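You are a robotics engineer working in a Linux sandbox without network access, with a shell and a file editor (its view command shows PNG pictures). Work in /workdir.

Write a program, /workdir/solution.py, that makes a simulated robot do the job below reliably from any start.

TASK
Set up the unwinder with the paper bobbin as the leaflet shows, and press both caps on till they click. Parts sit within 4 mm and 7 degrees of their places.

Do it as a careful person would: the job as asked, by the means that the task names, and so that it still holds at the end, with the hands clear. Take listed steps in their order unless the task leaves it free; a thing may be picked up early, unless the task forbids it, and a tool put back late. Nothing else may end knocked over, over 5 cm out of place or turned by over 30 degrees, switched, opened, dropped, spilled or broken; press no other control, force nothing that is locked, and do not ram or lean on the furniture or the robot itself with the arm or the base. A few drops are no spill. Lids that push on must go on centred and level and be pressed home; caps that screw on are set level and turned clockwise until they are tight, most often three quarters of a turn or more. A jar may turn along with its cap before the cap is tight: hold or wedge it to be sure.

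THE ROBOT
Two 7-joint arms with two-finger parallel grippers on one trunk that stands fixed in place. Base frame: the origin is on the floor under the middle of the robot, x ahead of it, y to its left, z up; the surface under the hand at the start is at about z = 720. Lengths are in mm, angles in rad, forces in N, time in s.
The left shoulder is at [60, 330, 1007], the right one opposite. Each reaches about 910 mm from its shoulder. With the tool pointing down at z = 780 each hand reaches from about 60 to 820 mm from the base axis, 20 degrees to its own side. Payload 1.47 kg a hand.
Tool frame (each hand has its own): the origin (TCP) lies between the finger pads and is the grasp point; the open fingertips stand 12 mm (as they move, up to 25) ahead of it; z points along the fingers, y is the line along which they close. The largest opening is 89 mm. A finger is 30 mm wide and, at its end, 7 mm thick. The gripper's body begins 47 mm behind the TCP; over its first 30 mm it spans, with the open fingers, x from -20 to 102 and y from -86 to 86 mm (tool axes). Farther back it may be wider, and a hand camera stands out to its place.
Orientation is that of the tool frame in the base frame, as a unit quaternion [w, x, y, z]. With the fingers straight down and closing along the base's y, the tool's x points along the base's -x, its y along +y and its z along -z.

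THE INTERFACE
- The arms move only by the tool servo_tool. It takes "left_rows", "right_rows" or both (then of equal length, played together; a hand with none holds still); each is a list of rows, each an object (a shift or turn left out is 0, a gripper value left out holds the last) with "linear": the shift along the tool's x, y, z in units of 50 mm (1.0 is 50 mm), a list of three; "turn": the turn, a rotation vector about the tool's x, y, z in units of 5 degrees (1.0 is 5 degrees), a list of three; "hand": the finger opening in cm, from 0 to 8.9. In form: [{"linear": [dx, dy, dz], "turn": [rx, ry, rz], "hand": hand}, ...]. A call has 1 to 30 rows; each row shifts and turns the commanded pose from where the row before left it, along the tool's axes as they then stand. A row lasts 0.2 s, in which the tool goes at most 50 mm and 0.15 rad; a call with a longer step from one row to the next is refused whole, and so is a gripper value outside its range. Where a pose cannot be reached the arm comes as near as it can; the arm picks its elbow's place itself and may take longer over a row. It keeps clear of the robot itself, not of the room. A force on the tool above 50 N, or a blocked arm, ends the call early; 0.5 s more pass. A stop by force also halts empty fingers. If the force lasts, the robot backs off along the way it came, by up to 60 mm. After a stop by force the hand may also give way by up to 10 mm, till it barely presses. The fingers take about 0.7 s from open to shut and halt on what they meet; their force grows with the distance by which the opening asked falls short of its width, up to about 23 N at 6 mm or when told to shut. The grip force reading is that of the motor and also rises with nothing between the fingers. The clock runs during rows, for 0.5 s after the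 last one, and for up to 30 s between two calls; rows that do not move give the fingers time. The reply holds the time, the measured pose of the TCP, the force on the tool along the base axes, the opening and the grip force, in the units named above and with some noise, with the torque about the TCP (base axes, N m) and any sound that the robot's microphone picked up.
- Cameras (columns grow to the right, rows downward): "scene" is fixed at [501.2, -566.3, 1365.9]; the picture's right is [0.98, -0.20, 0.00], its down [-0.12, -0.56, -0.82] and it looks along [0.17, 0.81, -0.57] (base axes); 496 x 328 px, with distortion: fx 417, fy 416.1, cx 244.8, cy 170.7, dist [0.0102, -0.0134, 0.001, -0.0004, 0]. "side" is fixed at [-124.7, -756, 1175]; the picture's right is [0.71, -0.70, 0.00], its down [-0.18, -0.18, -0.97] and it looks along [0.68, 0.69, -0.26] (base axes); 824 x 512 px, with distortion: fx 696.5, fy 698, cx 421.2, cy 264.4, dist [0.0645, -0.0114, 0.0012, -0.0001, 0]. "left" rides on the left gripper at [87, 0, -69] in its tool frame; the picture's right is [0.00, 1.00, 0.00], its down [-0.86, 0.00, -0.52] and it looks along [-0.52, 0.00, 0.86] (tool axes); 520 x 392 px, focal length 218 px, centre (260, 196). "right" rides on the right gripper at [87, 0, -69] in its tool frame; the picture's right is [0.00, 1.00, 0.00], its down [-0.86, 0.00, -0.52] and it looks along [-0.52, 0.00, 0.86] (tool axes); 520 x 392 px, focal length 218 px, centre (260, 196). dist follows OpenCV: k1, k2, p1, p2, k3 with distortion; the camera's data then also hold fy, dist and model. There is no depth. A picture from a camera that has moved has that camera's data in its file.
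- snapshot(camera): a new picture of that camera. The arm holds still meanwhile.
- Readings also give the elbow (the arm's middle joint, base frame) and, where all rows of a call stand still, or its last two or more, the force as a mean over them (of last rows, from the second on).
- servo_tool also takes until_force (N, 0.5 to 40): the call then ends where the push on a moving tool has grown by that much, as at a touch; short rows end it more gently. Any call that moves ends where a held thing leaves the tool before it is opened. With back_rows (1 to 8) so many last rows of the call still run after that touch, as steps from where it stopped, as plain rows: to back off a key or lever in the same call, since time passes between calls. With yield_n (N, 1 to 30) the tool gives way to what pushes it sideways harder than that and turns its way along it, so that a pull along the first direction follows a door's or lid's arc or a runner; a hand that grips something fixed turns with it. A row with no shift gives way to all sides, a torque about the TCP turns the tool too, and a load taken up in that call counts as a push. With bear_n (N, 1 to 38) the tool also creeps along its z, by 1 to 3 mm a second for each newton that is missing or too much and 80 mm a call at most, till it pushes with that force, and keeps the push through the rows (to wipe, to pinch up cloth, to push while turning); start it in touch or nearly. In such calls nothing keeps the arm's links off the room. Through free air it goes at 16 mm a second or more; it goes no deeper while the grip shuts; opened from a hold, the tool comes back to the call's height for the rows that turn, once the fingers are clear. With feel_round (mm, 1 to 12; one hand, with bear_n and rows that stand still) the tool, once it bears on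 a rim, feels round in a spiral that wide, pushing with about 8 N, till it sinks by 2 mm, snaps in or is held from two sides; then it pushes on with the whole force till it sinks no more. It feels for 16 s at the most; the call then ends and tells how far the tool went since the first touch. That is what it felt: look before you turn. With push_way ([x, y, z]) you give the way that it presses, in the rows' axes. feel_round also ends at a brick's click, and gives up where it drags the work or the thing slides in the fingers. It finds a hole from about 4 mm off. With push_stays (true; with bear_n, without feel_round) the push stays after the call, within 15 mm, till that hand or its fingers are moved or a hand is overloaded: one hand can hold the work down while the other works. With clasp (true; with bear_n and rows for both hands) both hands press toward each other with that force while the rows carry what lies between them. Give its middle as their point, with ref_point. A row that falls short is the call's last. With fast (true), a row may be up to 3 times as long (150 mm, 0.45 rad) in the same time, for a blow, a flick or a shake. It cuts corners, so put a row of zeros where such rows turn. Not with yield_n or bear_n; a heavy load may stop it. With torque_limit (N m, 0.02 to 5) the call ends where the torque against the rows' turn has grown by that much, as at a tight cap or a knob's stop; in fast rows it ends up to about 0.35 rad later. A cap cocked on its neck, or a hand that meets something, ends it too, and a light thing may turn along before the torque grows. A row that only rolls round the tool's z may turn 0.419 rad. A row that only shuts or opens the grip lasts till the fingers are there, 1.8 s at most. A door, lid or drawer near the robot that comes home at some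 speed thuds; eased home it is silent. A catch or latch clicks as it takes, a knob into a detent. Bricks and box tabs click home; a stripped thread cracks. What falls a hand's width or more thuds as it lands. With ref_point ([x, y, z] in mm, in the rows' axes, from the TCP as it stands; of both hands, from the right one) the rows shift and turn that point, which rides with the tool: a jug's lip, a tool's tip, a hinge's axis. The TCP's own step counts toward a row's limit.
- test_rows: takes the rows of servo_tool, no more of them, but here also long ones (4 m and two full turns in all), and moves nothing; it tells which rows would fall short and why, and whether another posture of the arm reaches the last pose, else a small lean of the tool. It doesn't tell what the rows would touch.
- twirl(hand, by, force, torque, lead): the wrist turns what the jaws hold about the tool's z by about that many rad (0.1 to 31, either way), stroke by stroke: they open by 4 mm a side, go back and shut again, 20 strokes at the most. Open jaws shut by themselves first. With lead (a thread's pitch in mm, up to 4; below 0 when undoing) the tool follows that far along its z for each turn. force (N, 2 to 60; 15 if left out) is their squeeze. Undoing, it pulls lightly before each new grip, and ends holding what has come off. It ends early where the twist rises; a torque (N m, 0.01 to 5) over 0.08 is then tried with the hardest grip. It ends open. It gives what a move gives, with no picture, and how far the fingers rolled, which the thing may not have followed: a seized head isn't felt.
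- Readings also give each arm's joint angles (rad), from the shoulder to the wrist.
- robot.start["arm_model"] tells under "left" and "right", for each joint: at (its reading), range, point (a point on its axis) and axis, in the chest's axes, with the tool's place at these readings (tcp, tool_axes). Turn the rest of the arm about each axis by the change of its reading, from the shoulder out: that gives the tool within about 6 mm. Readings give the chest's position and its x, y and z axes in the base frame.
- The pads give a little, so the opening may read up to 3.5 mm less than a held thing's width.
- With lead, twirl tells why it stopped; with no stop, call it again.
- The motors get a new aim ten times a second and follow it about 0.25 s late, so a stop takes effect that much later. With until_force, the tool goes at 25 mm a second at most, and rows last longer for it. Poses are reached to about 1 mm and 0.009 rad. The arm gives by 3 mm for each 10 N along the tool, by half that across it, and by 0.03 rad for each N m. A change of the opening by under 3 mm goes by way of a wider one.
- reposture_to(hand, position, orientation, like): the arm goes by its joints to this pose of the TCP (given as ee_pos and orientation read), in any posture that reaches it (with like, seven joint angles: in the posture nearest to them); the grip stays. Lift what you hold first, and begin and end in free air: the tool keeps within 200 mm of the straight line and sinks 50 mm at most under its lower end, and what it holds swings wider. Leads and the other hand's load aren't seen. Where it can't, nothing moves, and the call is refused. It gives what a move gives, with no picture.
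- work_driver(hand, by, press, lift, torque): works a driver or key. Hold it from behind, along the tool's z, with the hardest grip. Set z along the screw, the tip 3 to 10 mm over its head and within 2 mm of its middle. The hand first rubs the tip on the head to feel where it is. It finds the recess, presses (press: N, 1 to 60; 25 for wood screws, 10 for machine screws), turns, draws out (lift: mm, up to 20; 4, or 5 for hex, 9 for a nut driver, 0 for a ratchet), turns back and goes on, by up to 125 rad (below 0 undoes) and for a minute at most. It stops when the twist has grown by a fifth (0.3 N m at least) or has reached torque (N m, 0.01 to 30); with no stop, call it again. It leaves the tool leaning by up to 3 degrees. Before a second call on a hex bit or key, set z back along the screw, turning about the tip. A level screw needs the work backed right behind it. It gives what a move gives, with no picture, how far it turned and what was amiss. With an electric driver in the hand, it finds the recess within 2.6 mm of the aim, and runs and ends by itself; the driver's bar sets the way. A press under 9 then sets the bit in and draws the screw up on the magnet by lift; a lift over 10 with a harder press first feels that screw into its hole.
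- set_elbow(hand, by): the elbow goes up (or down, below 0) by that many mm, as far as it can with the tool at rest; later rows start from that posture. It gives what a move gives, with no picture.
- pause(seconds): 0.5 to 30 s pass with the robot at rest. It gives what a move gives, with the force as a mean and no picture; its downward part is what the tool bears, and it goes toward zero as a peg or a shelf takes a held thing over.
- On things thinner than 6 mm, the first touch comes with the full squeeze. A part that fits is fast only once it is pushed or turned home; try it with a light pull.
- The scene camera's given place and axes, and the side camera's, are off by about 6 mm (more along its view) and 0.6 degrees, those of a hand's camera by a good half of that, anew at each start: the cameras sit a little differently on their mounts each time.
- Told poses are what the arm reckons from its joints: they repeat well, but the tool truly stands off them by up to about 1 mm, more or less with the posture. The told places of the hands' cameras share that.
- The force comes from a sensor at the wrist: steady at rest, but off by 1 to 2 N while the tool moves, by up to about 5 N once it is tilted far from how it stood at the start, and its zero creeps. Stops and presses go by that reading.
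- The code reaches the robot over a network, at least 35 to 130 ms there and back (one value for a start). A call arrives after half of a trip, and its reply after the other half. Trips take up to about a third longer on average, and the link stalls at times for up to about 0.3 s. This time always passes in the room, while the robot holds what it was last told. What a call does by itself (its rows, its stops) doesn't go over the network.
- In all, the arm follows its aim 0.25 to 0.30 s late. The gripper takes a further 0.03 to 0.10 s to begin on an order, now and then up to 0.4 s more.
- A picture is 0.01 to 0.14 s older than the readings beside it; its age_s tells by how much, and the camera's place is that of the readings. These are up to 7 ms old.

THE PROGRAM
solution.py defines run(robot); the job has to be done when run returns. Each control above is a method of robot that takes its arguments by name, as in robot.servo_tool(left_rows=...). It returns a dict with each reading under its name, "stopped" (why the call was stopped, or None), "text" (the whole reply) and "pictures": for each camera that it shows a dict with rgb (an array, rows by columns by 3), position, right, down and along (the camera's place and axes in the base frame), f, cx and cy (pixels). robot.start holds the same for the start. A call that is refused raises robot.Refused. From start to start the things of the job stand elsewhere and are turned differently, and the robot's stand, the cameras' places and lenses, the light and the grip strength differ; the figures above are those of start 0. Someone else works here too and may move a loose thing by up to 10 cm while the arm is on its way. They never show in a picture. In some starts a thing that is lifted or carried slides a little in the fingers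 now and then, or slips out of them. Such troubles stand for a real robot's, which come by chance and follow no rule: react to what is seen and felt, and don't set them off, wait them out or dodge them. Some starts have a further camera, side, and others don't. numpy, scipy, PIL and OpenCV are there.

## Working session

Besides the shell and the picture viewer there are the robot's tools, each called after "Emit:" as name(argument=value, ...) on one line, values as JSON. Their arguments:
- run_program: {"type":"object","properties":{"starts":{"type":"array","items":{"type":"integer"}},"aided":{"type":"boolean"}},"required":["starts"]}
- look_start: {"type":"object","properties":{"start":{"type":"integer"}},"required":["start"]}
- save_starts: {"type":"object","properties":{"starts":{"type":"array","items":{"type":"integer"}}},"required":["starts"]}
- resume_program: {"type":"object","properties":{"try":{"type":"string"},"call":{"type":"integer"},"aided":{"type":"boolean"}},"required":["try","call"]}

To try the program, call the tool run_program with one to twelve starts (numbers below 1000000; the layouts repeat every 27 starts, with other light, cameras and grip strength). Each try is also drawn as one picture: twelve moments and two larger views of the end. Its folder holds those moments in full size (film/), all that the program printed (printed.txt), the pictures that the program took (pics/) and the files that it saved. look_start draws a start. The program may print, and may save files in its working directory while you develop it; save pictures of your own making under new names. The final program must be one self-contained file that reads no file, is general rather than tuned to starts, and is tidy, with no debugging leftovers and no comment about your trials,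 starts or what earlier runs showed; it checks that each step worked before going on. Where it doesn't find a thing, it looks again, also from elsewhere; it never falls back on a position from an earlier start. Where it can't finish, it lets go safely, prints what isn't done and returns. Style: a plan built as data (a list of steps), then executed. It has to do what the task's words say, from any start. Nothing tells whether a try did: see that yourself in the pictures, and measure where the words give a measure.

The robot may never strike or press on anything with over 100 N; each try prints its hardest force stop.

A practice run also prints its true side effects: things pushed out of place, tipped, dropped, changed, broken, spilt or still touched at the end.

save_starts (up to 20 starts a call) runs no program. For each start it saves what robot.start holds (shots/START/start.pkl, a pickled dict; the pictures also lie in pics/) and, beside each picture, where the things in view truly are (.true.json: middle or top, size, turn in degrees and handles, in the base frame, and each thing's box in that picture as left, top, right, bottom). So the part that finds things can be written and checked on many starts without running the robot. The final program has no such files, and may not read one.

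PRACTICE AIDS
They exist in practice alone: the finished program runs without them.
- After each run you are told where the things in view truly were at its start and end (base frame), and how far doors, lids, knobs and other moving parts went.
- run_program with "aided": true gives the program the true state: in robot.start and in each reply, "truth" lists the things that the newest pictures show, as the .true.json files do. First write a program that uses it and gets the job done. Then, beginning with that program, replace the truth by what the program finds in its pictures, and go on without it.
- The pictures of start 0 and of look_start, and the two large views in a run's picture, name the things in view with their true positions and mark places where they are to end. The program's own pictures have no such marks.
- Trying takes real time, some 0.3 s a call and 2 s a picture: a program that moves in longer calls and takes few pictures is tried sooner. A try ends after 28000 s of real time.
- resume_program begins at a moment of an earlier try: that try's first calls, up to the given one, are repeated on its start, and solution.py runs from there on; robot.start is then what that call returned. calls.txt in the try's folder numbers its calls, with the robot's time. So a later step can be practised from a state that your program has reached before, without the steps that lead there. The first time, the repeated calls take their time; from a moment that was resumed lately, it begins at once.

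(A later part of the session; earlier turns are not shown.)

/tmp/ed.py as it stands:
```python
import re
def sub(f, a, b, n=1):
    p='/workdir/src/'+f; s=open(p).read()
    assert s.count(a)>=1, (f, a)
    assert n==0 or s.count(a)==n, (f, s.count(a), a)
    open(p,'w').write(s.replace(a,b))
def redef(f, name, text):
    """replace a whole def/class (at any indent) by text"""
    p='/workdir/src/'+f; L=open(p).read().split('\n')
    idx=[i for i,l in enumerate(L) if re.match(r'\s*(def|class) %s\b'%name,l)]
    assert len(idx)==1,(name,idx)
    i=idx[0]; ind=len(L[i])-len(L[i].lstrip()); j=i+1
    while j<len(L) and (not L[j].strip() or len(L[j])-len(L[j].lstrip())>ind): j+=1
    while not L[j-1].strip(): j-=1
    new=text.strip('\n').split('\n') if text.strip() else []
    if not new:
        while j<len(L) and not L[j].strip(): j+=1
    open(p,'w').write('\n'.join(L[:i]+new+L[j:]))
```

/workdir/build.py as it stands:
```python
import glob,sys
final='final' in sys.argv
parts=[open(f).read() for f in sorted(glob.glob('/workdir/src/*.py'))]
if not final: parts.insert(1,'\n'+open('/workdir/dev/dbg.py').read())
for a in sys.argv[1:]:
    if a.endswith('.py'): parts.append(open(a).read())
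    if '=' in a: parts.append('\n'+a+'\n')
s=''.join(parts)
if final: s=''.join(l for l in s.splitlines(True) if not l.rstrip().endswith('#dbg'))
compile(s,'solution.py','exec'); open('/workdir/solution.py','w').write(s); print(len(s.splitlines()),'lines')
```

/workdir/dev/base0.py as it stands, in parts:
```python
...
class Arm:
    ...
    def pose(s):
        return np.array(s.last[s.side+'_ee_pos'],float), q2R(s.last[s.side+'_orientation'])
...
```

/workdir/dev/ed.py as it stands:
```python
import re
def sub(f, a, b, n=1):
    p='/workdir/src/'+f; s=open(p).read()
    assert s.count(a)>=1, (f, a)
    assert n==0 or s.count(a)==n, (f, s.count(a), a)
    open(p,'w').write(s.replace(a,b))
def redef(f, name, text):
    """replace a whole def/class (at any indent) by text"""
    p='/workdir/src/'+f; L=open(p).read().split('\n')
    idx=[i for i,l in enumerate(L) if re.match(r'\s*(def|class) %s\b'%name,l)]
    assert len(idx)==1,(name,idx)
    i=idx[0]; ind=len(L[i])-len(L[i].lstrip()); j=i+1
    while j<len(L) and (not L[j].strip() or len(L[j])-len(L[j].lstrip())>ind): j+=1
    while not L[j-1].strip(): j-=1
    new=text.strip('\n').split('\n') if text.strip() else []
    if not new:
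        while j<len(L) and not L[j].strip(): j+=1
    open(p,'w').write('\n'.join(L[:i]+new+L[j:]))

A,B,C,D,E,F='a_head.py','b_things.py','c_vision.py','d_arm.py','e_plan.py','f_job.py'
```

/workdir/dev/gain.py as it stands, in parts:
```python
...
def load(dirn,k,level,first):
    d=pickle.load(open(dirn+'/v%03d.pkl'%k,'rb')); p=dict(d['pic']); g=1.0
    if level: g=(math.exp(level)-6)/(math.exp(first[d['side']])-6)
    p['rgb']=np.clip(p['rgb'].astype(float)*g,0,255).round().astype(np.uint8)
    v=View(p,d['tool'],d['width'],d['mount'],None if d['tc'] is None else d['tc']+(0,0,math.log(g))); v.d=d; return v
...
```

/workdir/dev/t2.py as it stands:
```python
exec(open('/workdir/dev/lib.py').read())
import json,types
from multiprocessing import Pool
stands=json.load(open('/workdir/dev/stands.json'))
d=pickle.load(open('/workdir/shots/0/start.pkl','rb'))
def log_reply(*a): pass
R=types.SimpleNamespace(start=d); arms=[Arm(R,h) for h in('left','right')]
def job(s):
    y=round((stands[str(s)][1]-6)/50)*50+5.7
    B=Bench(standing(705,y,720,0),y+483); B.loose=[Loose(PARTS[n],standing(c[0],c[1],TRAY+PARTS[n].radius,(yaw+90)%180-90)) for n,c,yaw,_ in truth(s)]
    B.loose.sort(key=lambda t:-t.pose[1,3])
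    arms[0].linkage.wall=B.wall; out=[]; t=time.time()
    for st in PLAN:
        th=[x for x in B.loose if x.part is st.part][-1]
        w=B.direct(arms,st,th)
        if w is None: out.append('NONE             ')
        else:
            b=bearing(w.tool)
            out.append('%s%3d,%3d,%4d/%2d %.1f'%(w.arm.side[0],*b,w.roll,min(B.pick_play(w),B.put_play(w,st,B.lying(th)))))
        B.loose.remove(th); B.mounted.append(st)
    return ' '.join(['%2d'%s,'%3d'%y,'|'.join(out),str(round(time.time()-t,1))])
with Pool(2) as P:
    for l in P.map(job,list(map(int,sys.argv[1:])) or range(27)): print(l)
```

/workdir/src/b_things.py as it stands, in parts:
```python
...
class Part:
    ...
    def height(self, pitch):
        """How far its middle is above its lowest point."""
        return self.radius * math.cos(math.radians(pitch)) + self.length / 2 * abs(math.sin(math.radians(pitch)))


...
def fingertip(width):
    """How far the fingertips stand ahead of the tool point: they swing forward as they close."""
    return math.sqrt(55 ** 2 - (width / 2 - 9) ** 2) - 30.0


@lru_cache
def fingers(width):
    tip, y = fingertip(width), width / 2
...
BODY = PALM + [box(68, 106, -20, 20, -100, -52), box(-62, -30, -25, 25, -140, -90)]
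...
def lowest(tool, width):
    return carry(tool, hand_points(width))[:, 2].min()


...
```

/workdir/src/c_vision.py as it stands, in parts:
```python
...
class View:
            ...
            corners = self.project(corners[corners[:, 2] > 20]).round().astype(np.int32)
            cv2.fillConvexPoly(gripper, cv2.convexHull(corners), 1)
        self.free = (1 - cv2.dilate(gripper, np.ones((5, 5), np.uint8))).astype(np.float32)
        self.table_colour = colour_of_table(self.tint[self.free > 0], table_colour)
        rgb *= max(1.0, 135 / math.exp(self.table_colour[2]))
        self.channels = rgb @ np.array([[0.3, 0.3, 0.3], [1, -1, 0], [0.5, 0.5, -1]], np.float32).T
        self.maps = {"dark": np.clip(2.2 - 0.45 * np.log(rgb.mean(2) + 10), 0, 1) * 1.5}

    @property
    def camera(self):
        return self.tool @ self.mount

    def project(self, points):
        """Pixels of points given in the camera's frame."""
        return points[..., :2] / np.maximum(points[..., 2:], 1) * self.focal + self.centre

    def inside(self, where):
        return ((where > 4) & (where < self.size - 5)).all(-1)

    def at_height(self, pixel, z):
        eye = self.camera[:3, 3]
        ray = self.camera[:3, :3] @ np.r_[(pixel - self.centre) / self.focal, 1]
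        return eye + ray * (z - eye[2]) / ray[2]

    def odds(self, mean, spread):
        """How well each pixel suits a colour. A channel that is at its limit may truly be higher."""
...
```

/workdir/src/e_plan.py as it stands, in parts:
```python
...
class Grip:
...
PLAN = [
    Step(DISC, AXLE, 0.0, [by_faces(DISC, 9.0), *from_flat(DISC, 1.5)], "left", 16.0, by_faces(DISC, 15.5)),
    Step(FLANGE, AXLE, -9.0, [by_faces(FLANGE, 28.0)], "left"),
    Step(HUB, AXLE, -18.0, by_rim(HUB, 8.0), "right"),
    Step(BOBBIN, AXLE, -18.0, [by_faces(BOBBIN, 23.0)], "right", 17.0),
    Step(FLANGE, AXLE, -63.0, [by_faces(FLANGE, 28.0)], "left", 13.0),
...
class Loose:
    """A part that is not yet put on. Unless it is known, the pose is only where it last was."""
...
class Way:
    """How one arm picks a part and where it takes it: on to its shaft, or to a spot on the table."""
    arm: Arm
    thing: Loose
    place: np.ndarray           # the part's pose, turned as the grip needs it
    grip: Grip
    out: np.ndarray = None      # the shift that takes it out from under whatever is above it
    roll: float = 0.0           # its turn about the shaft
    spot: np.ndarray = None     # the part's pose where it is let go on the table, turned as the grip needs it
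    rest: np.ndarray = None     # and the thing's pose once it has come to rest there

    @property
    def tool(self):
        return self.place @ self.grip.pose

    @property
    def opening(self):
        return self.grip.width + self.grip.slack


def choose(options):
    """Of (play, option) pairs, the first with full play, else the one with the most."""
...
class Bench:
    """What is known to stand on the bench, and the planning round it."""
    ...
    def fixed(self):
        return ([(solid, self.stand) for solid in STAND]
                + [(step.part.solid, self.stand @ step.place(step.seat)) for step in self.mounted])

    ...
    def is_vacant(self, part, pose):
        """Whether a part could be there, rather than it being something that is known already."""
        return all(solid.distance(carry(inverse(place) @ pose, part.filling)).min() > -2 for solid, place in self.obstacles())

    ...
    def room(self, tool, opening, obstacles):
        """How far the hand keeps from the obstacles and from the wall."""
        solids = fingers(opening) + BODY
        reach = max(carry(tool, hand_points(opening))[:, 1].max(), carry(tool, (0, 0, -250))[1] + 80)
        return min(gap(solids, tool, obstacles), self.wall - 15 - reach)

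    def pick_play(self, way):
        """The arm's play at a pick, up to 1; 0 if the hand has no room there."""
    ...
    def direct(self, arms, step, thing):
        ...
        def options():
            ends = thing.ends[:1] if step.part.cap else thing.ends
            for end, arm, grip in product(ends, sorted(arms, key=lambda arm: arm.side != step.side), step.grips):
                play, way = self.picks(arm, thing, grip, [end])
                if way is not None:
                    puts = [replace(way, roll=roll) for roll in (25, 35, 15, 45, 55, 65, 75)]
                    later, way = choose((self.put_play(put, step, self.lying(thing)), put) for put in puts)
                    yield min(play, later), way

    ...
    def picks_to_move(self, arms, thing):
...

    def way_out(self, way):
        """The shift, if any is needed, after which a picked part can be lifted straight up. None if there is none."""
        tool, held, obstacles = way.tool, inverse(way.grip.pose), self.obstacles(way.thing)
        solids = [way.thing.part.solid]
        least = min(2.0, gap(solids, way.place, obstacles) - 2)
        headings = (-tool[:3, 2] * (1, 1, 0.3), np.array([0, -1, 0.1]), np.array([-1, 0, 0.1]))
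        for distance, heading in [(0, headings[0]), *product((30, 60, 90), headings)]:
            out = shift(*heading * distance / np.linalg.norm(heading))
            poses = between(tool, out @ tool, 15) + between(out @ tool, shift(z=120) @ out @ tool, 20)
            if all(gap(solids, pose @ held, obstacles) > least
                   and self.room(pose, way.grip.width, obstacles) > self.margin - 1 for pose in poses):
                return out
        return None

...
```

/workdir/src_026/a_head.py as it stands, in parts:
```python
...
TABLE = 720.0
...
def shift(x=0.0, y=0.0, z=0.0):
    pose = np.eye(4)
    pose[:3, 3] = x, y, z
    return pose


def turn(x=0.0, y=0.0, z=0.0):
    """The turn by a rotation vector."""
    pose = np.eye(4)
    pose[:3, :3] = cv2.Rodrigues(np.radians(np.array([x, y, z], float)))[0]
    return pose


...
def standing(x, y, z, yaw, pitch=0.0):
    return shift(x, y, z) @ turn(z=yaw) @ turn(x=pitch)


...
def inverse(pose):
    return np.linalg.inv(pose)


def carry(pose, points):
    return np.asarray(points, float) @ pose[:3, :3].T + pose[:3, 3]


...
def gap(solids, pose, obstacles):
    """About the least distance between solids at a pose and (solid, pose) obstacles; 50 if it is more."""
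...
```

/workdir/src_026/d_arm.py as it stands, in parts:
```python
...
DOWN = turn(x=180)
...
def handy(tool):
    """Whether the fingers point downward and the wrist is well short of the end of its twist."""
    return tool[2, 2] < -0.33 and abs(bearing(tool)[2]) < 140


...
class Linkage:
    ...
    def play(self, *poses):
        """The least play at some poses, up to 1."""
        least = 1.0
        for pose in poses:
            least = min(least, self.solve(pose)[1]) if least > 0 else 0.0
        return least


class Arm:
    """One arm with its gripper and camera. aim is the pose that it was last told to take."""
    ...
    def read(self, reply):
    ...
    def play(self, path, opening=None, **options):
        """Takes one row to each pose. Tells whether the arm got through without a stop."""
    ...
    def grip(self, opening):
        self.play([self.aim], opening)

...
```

```bash
cd /workdir; python3 dev/t2.py | awk -F'|' '{print substr($1,1,7), $3, $6, $7, $8}' > /tmp/a.txt; cat > /tmp/e.py <<'EOF'
exec(open('/workdir/dev/ed.py').read())
sub(E,"""                    puts = [replace(way, roll=roll) for roll in (25, 35, 15, 45, 55, 65, 75)]
""","""                    puts = [replace(way, roll=roll) for roll in grip.rolls]
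""")
sub(E,'''    @property
    def back_off(self):''','''    @property
    def rolls(self):
        """The turns about the shaft with which a part may be put on, the best first.

        Fingers on the rim are kept upright if they can be: a part that slips from slanted ones rolls away.
        """
        return (25, 35, 15, 45, 55, 65, 75) if self.on_faces else (0, 8, 15, 25, 35, 45, 55, 65, 75)

    @property
    def back_off(self):''')
EOF
python3 /tmp/e.py; python3 dev/t2.py | awk -F'|' '{print $3, $6, $7, $8}' > /tmp/b.txt; paste /tmp/a.txt /tmp/b.txt | sed 's/  */ /g'
```

```text
 0 155 NONE r 0, 0, -77/25 1.0 l 0, 0,-119/25 1.0 r 0, 0, -78/25 1.0 7.4	NONE r 0, 0, -77/25 1.0 l 0, 0,-119/25 1.0 r 0, 0, -78/15 1.0 7.6
 1 155 r 0, 0, -82/35 1.0 r 0, 0, -82/25 1.0 l 0, 0, -82/25 1.0 r 0, 0, -82/25 1.0 2.2	r 0, 0, -82/35 1.0 r 0, 0, -82/25 1.0 l 0, 0, -82/25 1.0 r 0, 0, -82/15 1.0 2.8
 2 105 r 0, 0, -84/25 1.0 r 4, 0, -83/25 1.0 l 0, 0,-118/25 1.0 r 0, 0, -84/25 1.0 2.6	r 0, 0, -84/25 1.0 r 4, 0, -83/ 8 1.0 l 0, 0,-118/25 1.0 r 0, 0, -84/15 1.0 3.0
 3 55 r 0, 0, -83/25 1.0 r 0, -7, -83/25 1.0 l 0, 0, -97/25 1.0 r 0, 0, -83/25 1.0 2.8	r 0, 0, -83/15 1.0 r 0, -7, -83/ 8 1.0 l 0, 0, -97/25 1.0 r 0, 0, -83/15 1.0 3.2
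 4 205 r 1, -7, -78/45 1.0 r 3,-14, -77/35 1.0 l 0, 0, -90/35 1.0 r 4, 1, -77/25 1.0 4.1	r 1, -7, -78/45 1.0 r 3,-14, -77/35 1.0 l 0, 0, -90/35 1.0 r 4, 1, -77/ 8 1.0 5.8
 5 55 r 0, 0,-102/25 1.0 r 0, 0,-101/25 1.0 l 0, 0,-102/25 1.0 r 0, 0,-102/25 1.0 2.4	r 0, 0,-102/15 1.0 r 0, 0,-101/ 8 1.0 l 0, 0,-102/25 1.0 r 0, 0,-102/15 1.0 2.7
 6 55 r 0, 0, -90/25 1.0 r 0, 0, -90/25 1.0 l 0, 0, -80/25 1.0 r 0, 0, -90/25 1.0 2.5	r 0, 0, -90/15 1.0 r 0, 0, -90/ 8 1.0 l 0, 0, -80/25 1.0 r 0, 0, -90/15 1.0 2.6
 7 105 r 0, 0,-102/25 1.0 r 0, 0,-102/25 1.0 l 0, 0, -86/25 1.0 r 0, 0,-102/25 1.0 2.5	r 0, 0,-102/25 1.0 r 0, 0,-102/15 1.0 l 0, 0, -86/25 1.0 r 0, 0,-102/15 1.0 2.9
 8 105 r 0, 0,-124/25 1.0 r 0, 0,-123/25 1.0 l 0, 0, -84/25 1.0 r 0, 0,-124/25 1.0 2.5	r 0, 0,-124/25 1.0 r 0, 0,-123/15 1.0 l 0, 0, -84/25 1.0 r 0, 0,-124/15 1.0 3.1
 9 55 r 0, 0, -91/25 1.0 r 0, 0, -91/25 1.0 l 0, 0, -65/25 1.0 r 0, 0, -91/25 1.0 2.2	r 0, 0, -91/15 1.0 r 0, 0, -91/ 8 1.0 l 0, 0, -65/25 1.0 r 0, 0, -91/15 1.0 2.6
10 55 r 0, 0,-111/25 1.0 r 0, 0,-110/25 1.0 l 0, 0,-105/25 1.0 r 0, 0,-110/25 1.0 2.4	r 0, 0,-111/15 1.0 r 0, 0,-110/ 8 1.0 l 0, 0,-105/25 1.0 r 0, 0,-110/15 1.0 2.7
11 205 r 0, 0, -82/45 1.0 r 0, 0, -82/35 1.0 l 0, 0,-110/35 1.0 r 0, 0, -82/25 1.0 2.7	r 0, 0, -82/45 1.0 r 0, 0, -82/35 1.0 l 0, 0,-110/35 1.0 r 0, 0, -82/15 1.0 3.3
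12 55 r 0, 0, -97/25 1.0 r 0, 0, -97/25 1.0 l 4, -2,-124/25 1.0 r 0, 0, -97/25 1.0 2.7	r 0, 0, -97/15 1.0 r 0, 0, -97/ 8 1.0 l 4, -2,-124/25 1.0 r 0, 0, -97/15 1.0 3.1
13 105 r 0, 0,-102/25 1.0 r 0, 0,-101/25 1.0 l 0, 0, -85/25 1.0 r 0, 0,-101/25 1.0 2.5	r 0, 0,-102/25 1.0 r 0, 0,-101/15 1.0 l 0, 0, -85/25 1.0 r 0, 0,-101/15 1.0 2.7
14 255 r 9, 0, -87/45 1.0 r 0, 0, -86/45 1.0 l 0, 0, -90/35 1.0 r 0, 0, -86/25 1.0 4.5	r 9, 0, -87/45 1.0 r 0, 0, -86/45 1.0 l 0, 0, -90/35 1.0 r 0, 0, -86/25 1.0 5.3
15 105 r 0, 0, -68/25 1.0 r 0, 0, -67/25 1.0 l 0, 0, -90/25 1.0 r 0, 0, -68/25 1.0 2.4	r 0, 0, -68/25 1.0 r 0, 0, -67/15 1.0 l 0, 0, -90/25 1.0 r 0, 0, -68/15 1.0 2.8
16 55 r 0, 0,-109/25 1.0 r 0, 0,-108/25 1.0 l 4, -2,-114/25 1.0 r 0, 0,-109/25 1.0 2.5	r 0, 0,-109/15 1.0 r 0, 0,-108/ 8 1.0 l 4, -2,-114/25 1.0 r 0, 0,-109/15 1.0 2.9
17 155 r 0, 0, -59/35 1.0 r 0, 0, -59/25 1.0 l 0, 0,-114/25 1.0 r 0, 0, -59/25 1.0 2.3	r 0, 0, -59/35 1.0 r 0, 0, -59/25 1.0 l 0, 0,-114/25 1.0 r 0, 0, -59/15 1.0 2.9
18 105 r 0, 0, -84/25 1.0 r 0, 0, -83/25 1.0 l 0, 0, -85/25 1.0 r 0, 0, -84/25 1.0 2.4	r 0, 0, -84/25 1.0 r 0, 0, -83/15 1.0 l 0, 0, -85/25 1.0 r 0, 0, -84/15 1.0 2.8
19 205 r 0, 0,-114/45 1.0 r 0, 0,-114/35 1.0 l 0, 0, -89/35 1.0 r 0, 0,-114/25 1.0 2.8	r 0, 0,-114/45 1.0 r 0, 0,-114/35 1.0 l 0, 0, -89/35 1.0 r 0, 0,-114/15 1.0 3.2
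20 205 r 0, 0,-111/45 1.0 r 0, 0,-110/35 1.0 l 0, 0, -88/35 1.0 r 0, 0,-111/25 1.0 3.0	r 0, 0,-111/45 1.0 r 0, 0,-110/35 1.0 l 0, 0, -88/35 1.0 r 0, 0,-111/15 1.0 3.4
21 55 r 0, 0,-112/25 1.0 r 0, 0,-111/25 1.0 l 0, 0, -92/25 1.0 r 0, 0,-111/25 1.0 2.5	r 0, 0,-112/15 1.0 r 0, 0,-111/ 8 1.0 l 0, 0, -92/25 1.0 r 0, 0,-111/15 1.0 2.6
22 205 r 4, 0, -87/35 1.0 r 0, -7, -86/35 1.0 l 0, 0, -93/35 1.0 r 0, 0, -87/25 1.0 3.8	r 4, 0, -87/35 1.0 r 0, -7, -86/35 1.0 l 0, 0, -93/35 1.0 r 0, 0, -87/15 1.0 5.0
23 205 r 0, 0,-103/45 1.0 r 0, 0,-103/35 1.0 l 0, 0, -64/35 1.0 r 0, 0,-103/25 1.0 2.9	r 0, 0,-103/45 1.0 r 0, 0,-103/35 1.0 l 0, 0, -64/35 1.0 r 0, 0,-103/15 1.0 3.3
24 55 NONE r 0, 0, -70/25 1.0 l 0, 0, -77/25 1.0 r 0, 0, -71/25 1.0 6.5	NONE r 0, 0, -70/ 8 1.0 l 0, 0, -77/25 1.0 r 0, 0, -71/15 1.0 6.8
25 205 r 14, -4,-108/25 1.0 r 9, -2,-107/25 1.0 l 0, 0,-121/35 1.0 r 0, 0,-108/25 1.0 3.8	r 14, -4,-108/25 1.0 r 9, -2,-107/25 1.0 l 0, 0,-121/35 1.0 r 0, 0,-108/15 1.0 5.4
26 105 r 0, 0, -88/25 1.0 r 0, 0, -88/25 1.0 l 0, 0, -86/25 1.0 r 0, 0, -88/25 1.0 2.3	r 0, 0, -88/25 1.0 r 0, 0, -88/15 1.0 l 0, 0, -86/25 1.0 r 0, 0, -88/15 1.0 2.6
```

```bash
cd /workdir; cat > /tmp/e.py <<'EOF'
exec(open('/workdir/dev/ed.py').read())
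sub(E,"""                    puts = [replace(way, roll=roll) for roll in grip.rolls]
""","""                    puts = [replace(way, roll=roll) for roll in (25, 35, 15, 45, 55, 65, 75)]
""")
s=open('/workdir/src/'+E).read(); i=s.index("    @property\n    def rolls"); j=s.index("    @property\n    def back_off")
open('/workdir/src/'+E,'w').write(s[:i]+s[j:])
sub(E,'''    def way_out(self, way):''','''    def shoves(self, arms, thing):
        """Ways to shove a part along the table with the side of the shut fingers, with their play."""
        part, obstacles = thing.part, self.obstacles(thing)
        for distance, heading in product((50, 85), sorted(range(-180, 180, 15), key=lambda heading: abs(heading + 110))):
            level = standing(*thing.pose[:3, 3], heading)
            path = [shift(*level[:3, 1] * covered) for covered in np.linspace(0, distance, 5)]
            rest = path[-1] @ thing.pose
            if (abs(rest[0, 3] - self.stand[0, 3]) > 130
                    or any(gap([part.solid], along @ thing.pose, obstacles) < -2.5 for along in path[1:])
                    or gap([part.solid], shift(z=60) @ rest, obstacles) < 15):
                continue
            for slope, twist, arm in product((0, 35, -35, 55, -55, 67, -67), (0, 90, 180, -90), arms):
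                grip = beside(part, thing.pose, level, slope, twist)
                way = grip and Way(arm, thing, thing.pose, grip, shove=path[-1], rest=rest)
                if way and handy(way.tool) and all(self.room(along @ way.tool @ shift(z=-back), 0, obstacles) > 2
                                for along in path for back in (0, 35, 70)):
                    yield min(self.pick_play(way), arm.linkage.play(path[-1] @ way.tool)), way

    def way_out(self, way):''')
sub(E,'''@lru_cache
def for_moving''','''def beside(part, pose, level, slope, twist):
    """The shut fingers behind a part that is to go along the level frame's y. None if they are too high for it."""
    tool = level @ turn(y=slope) @ turn(z=twist) @ DOWN @ shift(z=6 - fingertip(0))
    heights = carry(pose, part.solid.points)[:, 2]
    tool = shift(z=max(0.0, min(heights.min() + 9, heights.max() - 6) - lowest(tool, 0))) @ tool
    if carry(tool, (0, 0, fingertip(0)))[2] > heights.max() + 2:
        return None
    while gap(fingers(0) + BODY, tool, [(part.solid, pose)]) < 4:
        tool = shift(*-3 * level[:3, 1]) @ tool
    return Grip(inverse(pose) @ tool, 0.0, slack=0.0, floor=1.0)


@lru_cache
def for_moving''')
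sub(E,"""    rest: np.ndarray = None     # and""","""    shove: np.ndarray = None    # or the shift by which it is shoved instead of being picked
    rest: np.ndarray = None     # and""")
EOF
cp -r src /tmp/src_pre; python3 /tmp/e.py; cat > dev/t10.py <<'EOF'
exec(open('/workdir/dev/lib.py').read())
import types
from multiprocessing import Pool
d=pickle.load(open('/workdir/shots/0/start.pkl','rb'))
def log_reply(*a): pass
R=types.SimpleNamespace(start=d); arms=[Arm(R,h) for h in('left','right')]
k=int(sys.argv[1]); sy=float(sys.argv[2]); pitch=float(sys.argv[3])
def job(xy):
    x,y=xy; B=Bench(standing(705,sy,720,0),sy+483); B.mounted=PLAN[:k]; part=PLAN[k].part; arms[0].linkage.wall=B.wall
    th=Loose(part,standing(705+x,sy+y,TABLE+part.height(pitch),20,pitch)); B.loose=[th]
    if not B.is_vacant(part,th.pose) and gap([part.solid],th.pose,B.fixed())<-1: return '  . '
    t=time.time()
    if B.picks_to_move(arms,th): return '  p '
    w=choose(B.shoves(arms,th))[1]
    if w is not None: return ' S%2d'%min(99,time.time()-t)
    B.margin=-3
    if B.picks_to_move(arms,th): return '  q '
    return ' -%2d'%min(99,time.time()-t)
xs=range(-110,71,20); ys=(-37,-47,-57,-67,-80)
with Pool(2) as P:
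    r=P.map(job,[(x,y) for y in ys for x in xs],1)
print('    ',''.join('%4d'%x for x in xs))
for i,y in enumerate(ys): print('%4d'%y,''.join(r[i*len(xs):(i+1)*len(xs)]))
EOF
time timeout 550 python3 dev/t10.py 7 155.7 0
```

```text
     -110 -90 -70 -50 -30 -10  10  30  50  70
 -37   p  S 3  q  - 5 - 5 - 6 - 7 - 9 -12 -27
 -47   p   p   p  - 6 - 6 - 7 - 8 -11 -18 -27
 -57   p   p   p   q   q  - 8 -10 -16  q  -34
 -67   p   p   p   p   p   p   p  S17  p  -38
 -80   p   p   p   p   p   p   p   p   p   p 
real	3m26.310s
user	6m42.488s
sys	0m0.207s
```

```bash
cd /workdir; sed -i 's/min(heights.min() + 9, heights.max() - 6)/min(heights.min() + 2.5, heights.max() - 6)/; s/product((0, 35, -35, 55, -55, 67, -67), (0, 90, 180, -90), arms)/product((62, -62, 70, -70), range(0, 360, 30), arms[1:])/; s/for distance, heading in product((50, 85)/for distance, heading in product((85,)/; s/or gap(\[part.solid\], shift(z=60) @ rest, obstacles) < 15)/or gap([part.solid], shift(z=60) @ rest, obstacles) < -15)/' src/e_plan.py; sed -i 's/xs=range(-110,71,20); ys=(-37,-47,-57,-67,-80)/xs=range(-50,71,20); ys=(-37,-47,-57)/' dev/t10.py; time timeout 570 python3 dev/t10.py 7 155.7 0
```

```text
      -50 -30 -10  10  30  50  70
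 -37  - 6 - 7 - 6 - 6 - 7 - 7 -11
 -47  - 6 - 7 - 6 - 6 - 8 -11 -11
 -57  S 5 S 7 S 2 S 6 -12  q  -12
real	1m32.159s
user	2m49.745s
sys	0m0.206s
```

```bash
cd /workdir; rm -r src; cp -r /tmp/src_pre src; cat > /tmp/e.py <<'EOF'
exec(open('/workdir/dev/ed.py').read())
sub(E,"""                    puts = [replace(way, roll=roll) for roll in grip.rolls]
""","""                    puts = [replace(way, roll=roll) for roll in (25, 35, 15, 45, 55, 65, 75)]
""")
s=open('/workdir/src/'+E).read(); i=s.index("    @property\n    def rolls"); j=s.index("    @property\n    def back_off")
open('/workdir/src/'+E,'w').write(s[:i]+s[j:])
EOF
python3 /tmp/e.py; diff -r src_026 src | cut -c1-150; python3 build.py; cp -r src src_029
```

```text
diff -r src_026/b_things.py src/b_things.py
35c35
<     def __init__(self, name, colour, diameter, length, bore, bevel, cap=False):
---
>     def __init__(self, name, colour, diameter, length, bore, bevel, weight, cap=False):
37c37
<         self.bore, self.cap = bore, cap
---
>         self.bore, self.weight, self.cap = bore, weight, cap
48,54c48,54
< DISC = Part("brake disc", "grey", 47.8, 9, 13, 0.7)
< FLANGE = Part("side flange", "red", 119.8, 9, 13, 0.7)
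< HUB = Part("wooden hub", "brown", 35.9, 45, 13, 2.0)
< BOBBIN = Part("paper bobbin", "tan", 100.3, 44, 37, 0.3)
< AXLE_CAP = Part("axle cap", "black", 30, 18, 9, 0.4, cap=True)
< ROLLER = Part("guide roller", "white", 24.2, 62.2, 10, 0.5)
< PIN_CAP = Part("pin cap", "yellow", 21, 16, 6, 0.4, cap=True)
---
> DISC = Part("brake disc", "grey", 47.8, 9, 13, 0.7, 0.3)
> FLANGE = Part("side flange", "red", 119.8, 9, 13, 0.7, 0.8)
> HUB = Part("wooden hub", "brown", 35.9, 45, 13, 2.0, 0.4)
> BOBBIN = Part("paper bobbin", "tan", 100.3, 44, 37, 0.3, 2.3)
> AXLE_CAP = Part("axle cap", "black", 30, 18, 9, 0.4, 0.1, cap=True)
> ROLLER = Part("guide roller", "white", 24.2, 62.2, 10, 0.5, 0.4)
> PIN_CAP = Part("pin cap", "yellow", 21, 16, 6, 0.4, 0.1, cap=True)
diff -r src_026/c_vision.py src/c_vision.py
301,302c301,304
<     sunk = carry(pose, part.solid.points)[:, 2].min() < TABLE - 2.5
<     return max([(pose, (0.4 if sunk else 0.8) * best), *found], key=lambda entry: entry[1])
---
>     off_level = min(apart(rest, pose) + part.radius * math.dist(rest[:3, 1], pose[:3, 1])
>                     for rest in (resting(part, pose, TRAY), resting(part, pose, TABLE)))
>     doubtful = off_level < 4 or carry(pose, part.solid.points)[:, 2].min() < TABLE - 2.5
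>     return max([(pose, (0.45 if doubtful else 0.8) * best), *found], key=lambda entry: entry[1])
diff -r src_026/e_plan.py src/e_plan.py
68c68
<     The squeeze is light, since a hard one would wedge the corner out.
---
>     In a narrow bore the squeeze is light, since a hard one would wedge the corner out.
75c75
<                 pitch=pitch, shut=width - 2.8)
---
>                 pitch=pitch, shut=part.radius - 0.64 * part.bore)
229c229
<         self.failed = []        # the ways that ended in trouble
---
>         self.tried = []         # the ways that ended in trouble or only moved a part
289,291c289,291
<         failed = [other.tool for other in self.failed if other.arm is way.arm and apart(other.place, way.place) < 10]
<         doubts = (self.is_across(way.arm, tool) + max(0, len(failed) - 1)
<                   + sum(np.linalg.norm(turn_between(tool, other)) < 4 for other in failed))
---
>         tried = [other.tool for other in self.tried if other.arm is way.arm and apart(other.place, way.place) < 10]
>         doubts = (self.is_across(way.arm, tool) + max(0, len(tried) - 1)
>                   + sum(np.linalg.norm(turn_between(tool, other)) < (28 if way.thing.flat else 4) for other in tried))
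diff -r src_026/f_job.py src/f_job.py
202c202
<             spots = bare_spots(view, spots, max(0.6 * part.radius, part.length / 2) + 25, part, thing.pose)
---
>             spots = bare_spots(view, spots, max(min(part.radius, 33), part.length / 2) + 25, part, thing.pose)
224a225
>         unladen = arm.force[2]
235c236,238
<         arm.move(out, shift(z=15) @ out, step=5)
---
>         arm.move(out, shift(z=12) @ out, step=4)
>         if unladen - arm.force[2] > thing.part.weight + 1.5:
>             raise Trouble("something else comes up with it")
241c244
<         if not (way.arm.width > 4 if way.spot is not None else -4 < way.arm.width - way.grip.width < 3):
---
>         if not (way.arm.width > 4 if way.spot is not None else -4 < way.arm.width - way.grip.width < 2):
298c301
<         if self.measure_held(way) < FAIR and sum(other.thing is way.thing for other in self.bench.failed) < 3:
---
>         if self.measure_held(way) < FAIR and sum(other.thing is way.thing for other in self.bench.tried) < 3:
435a439
>             self.bench.tried.append(way)
449c453
<             self.bench.failed.append(way)
---
>             self.bench.tried.append(way)
1875 lines
```

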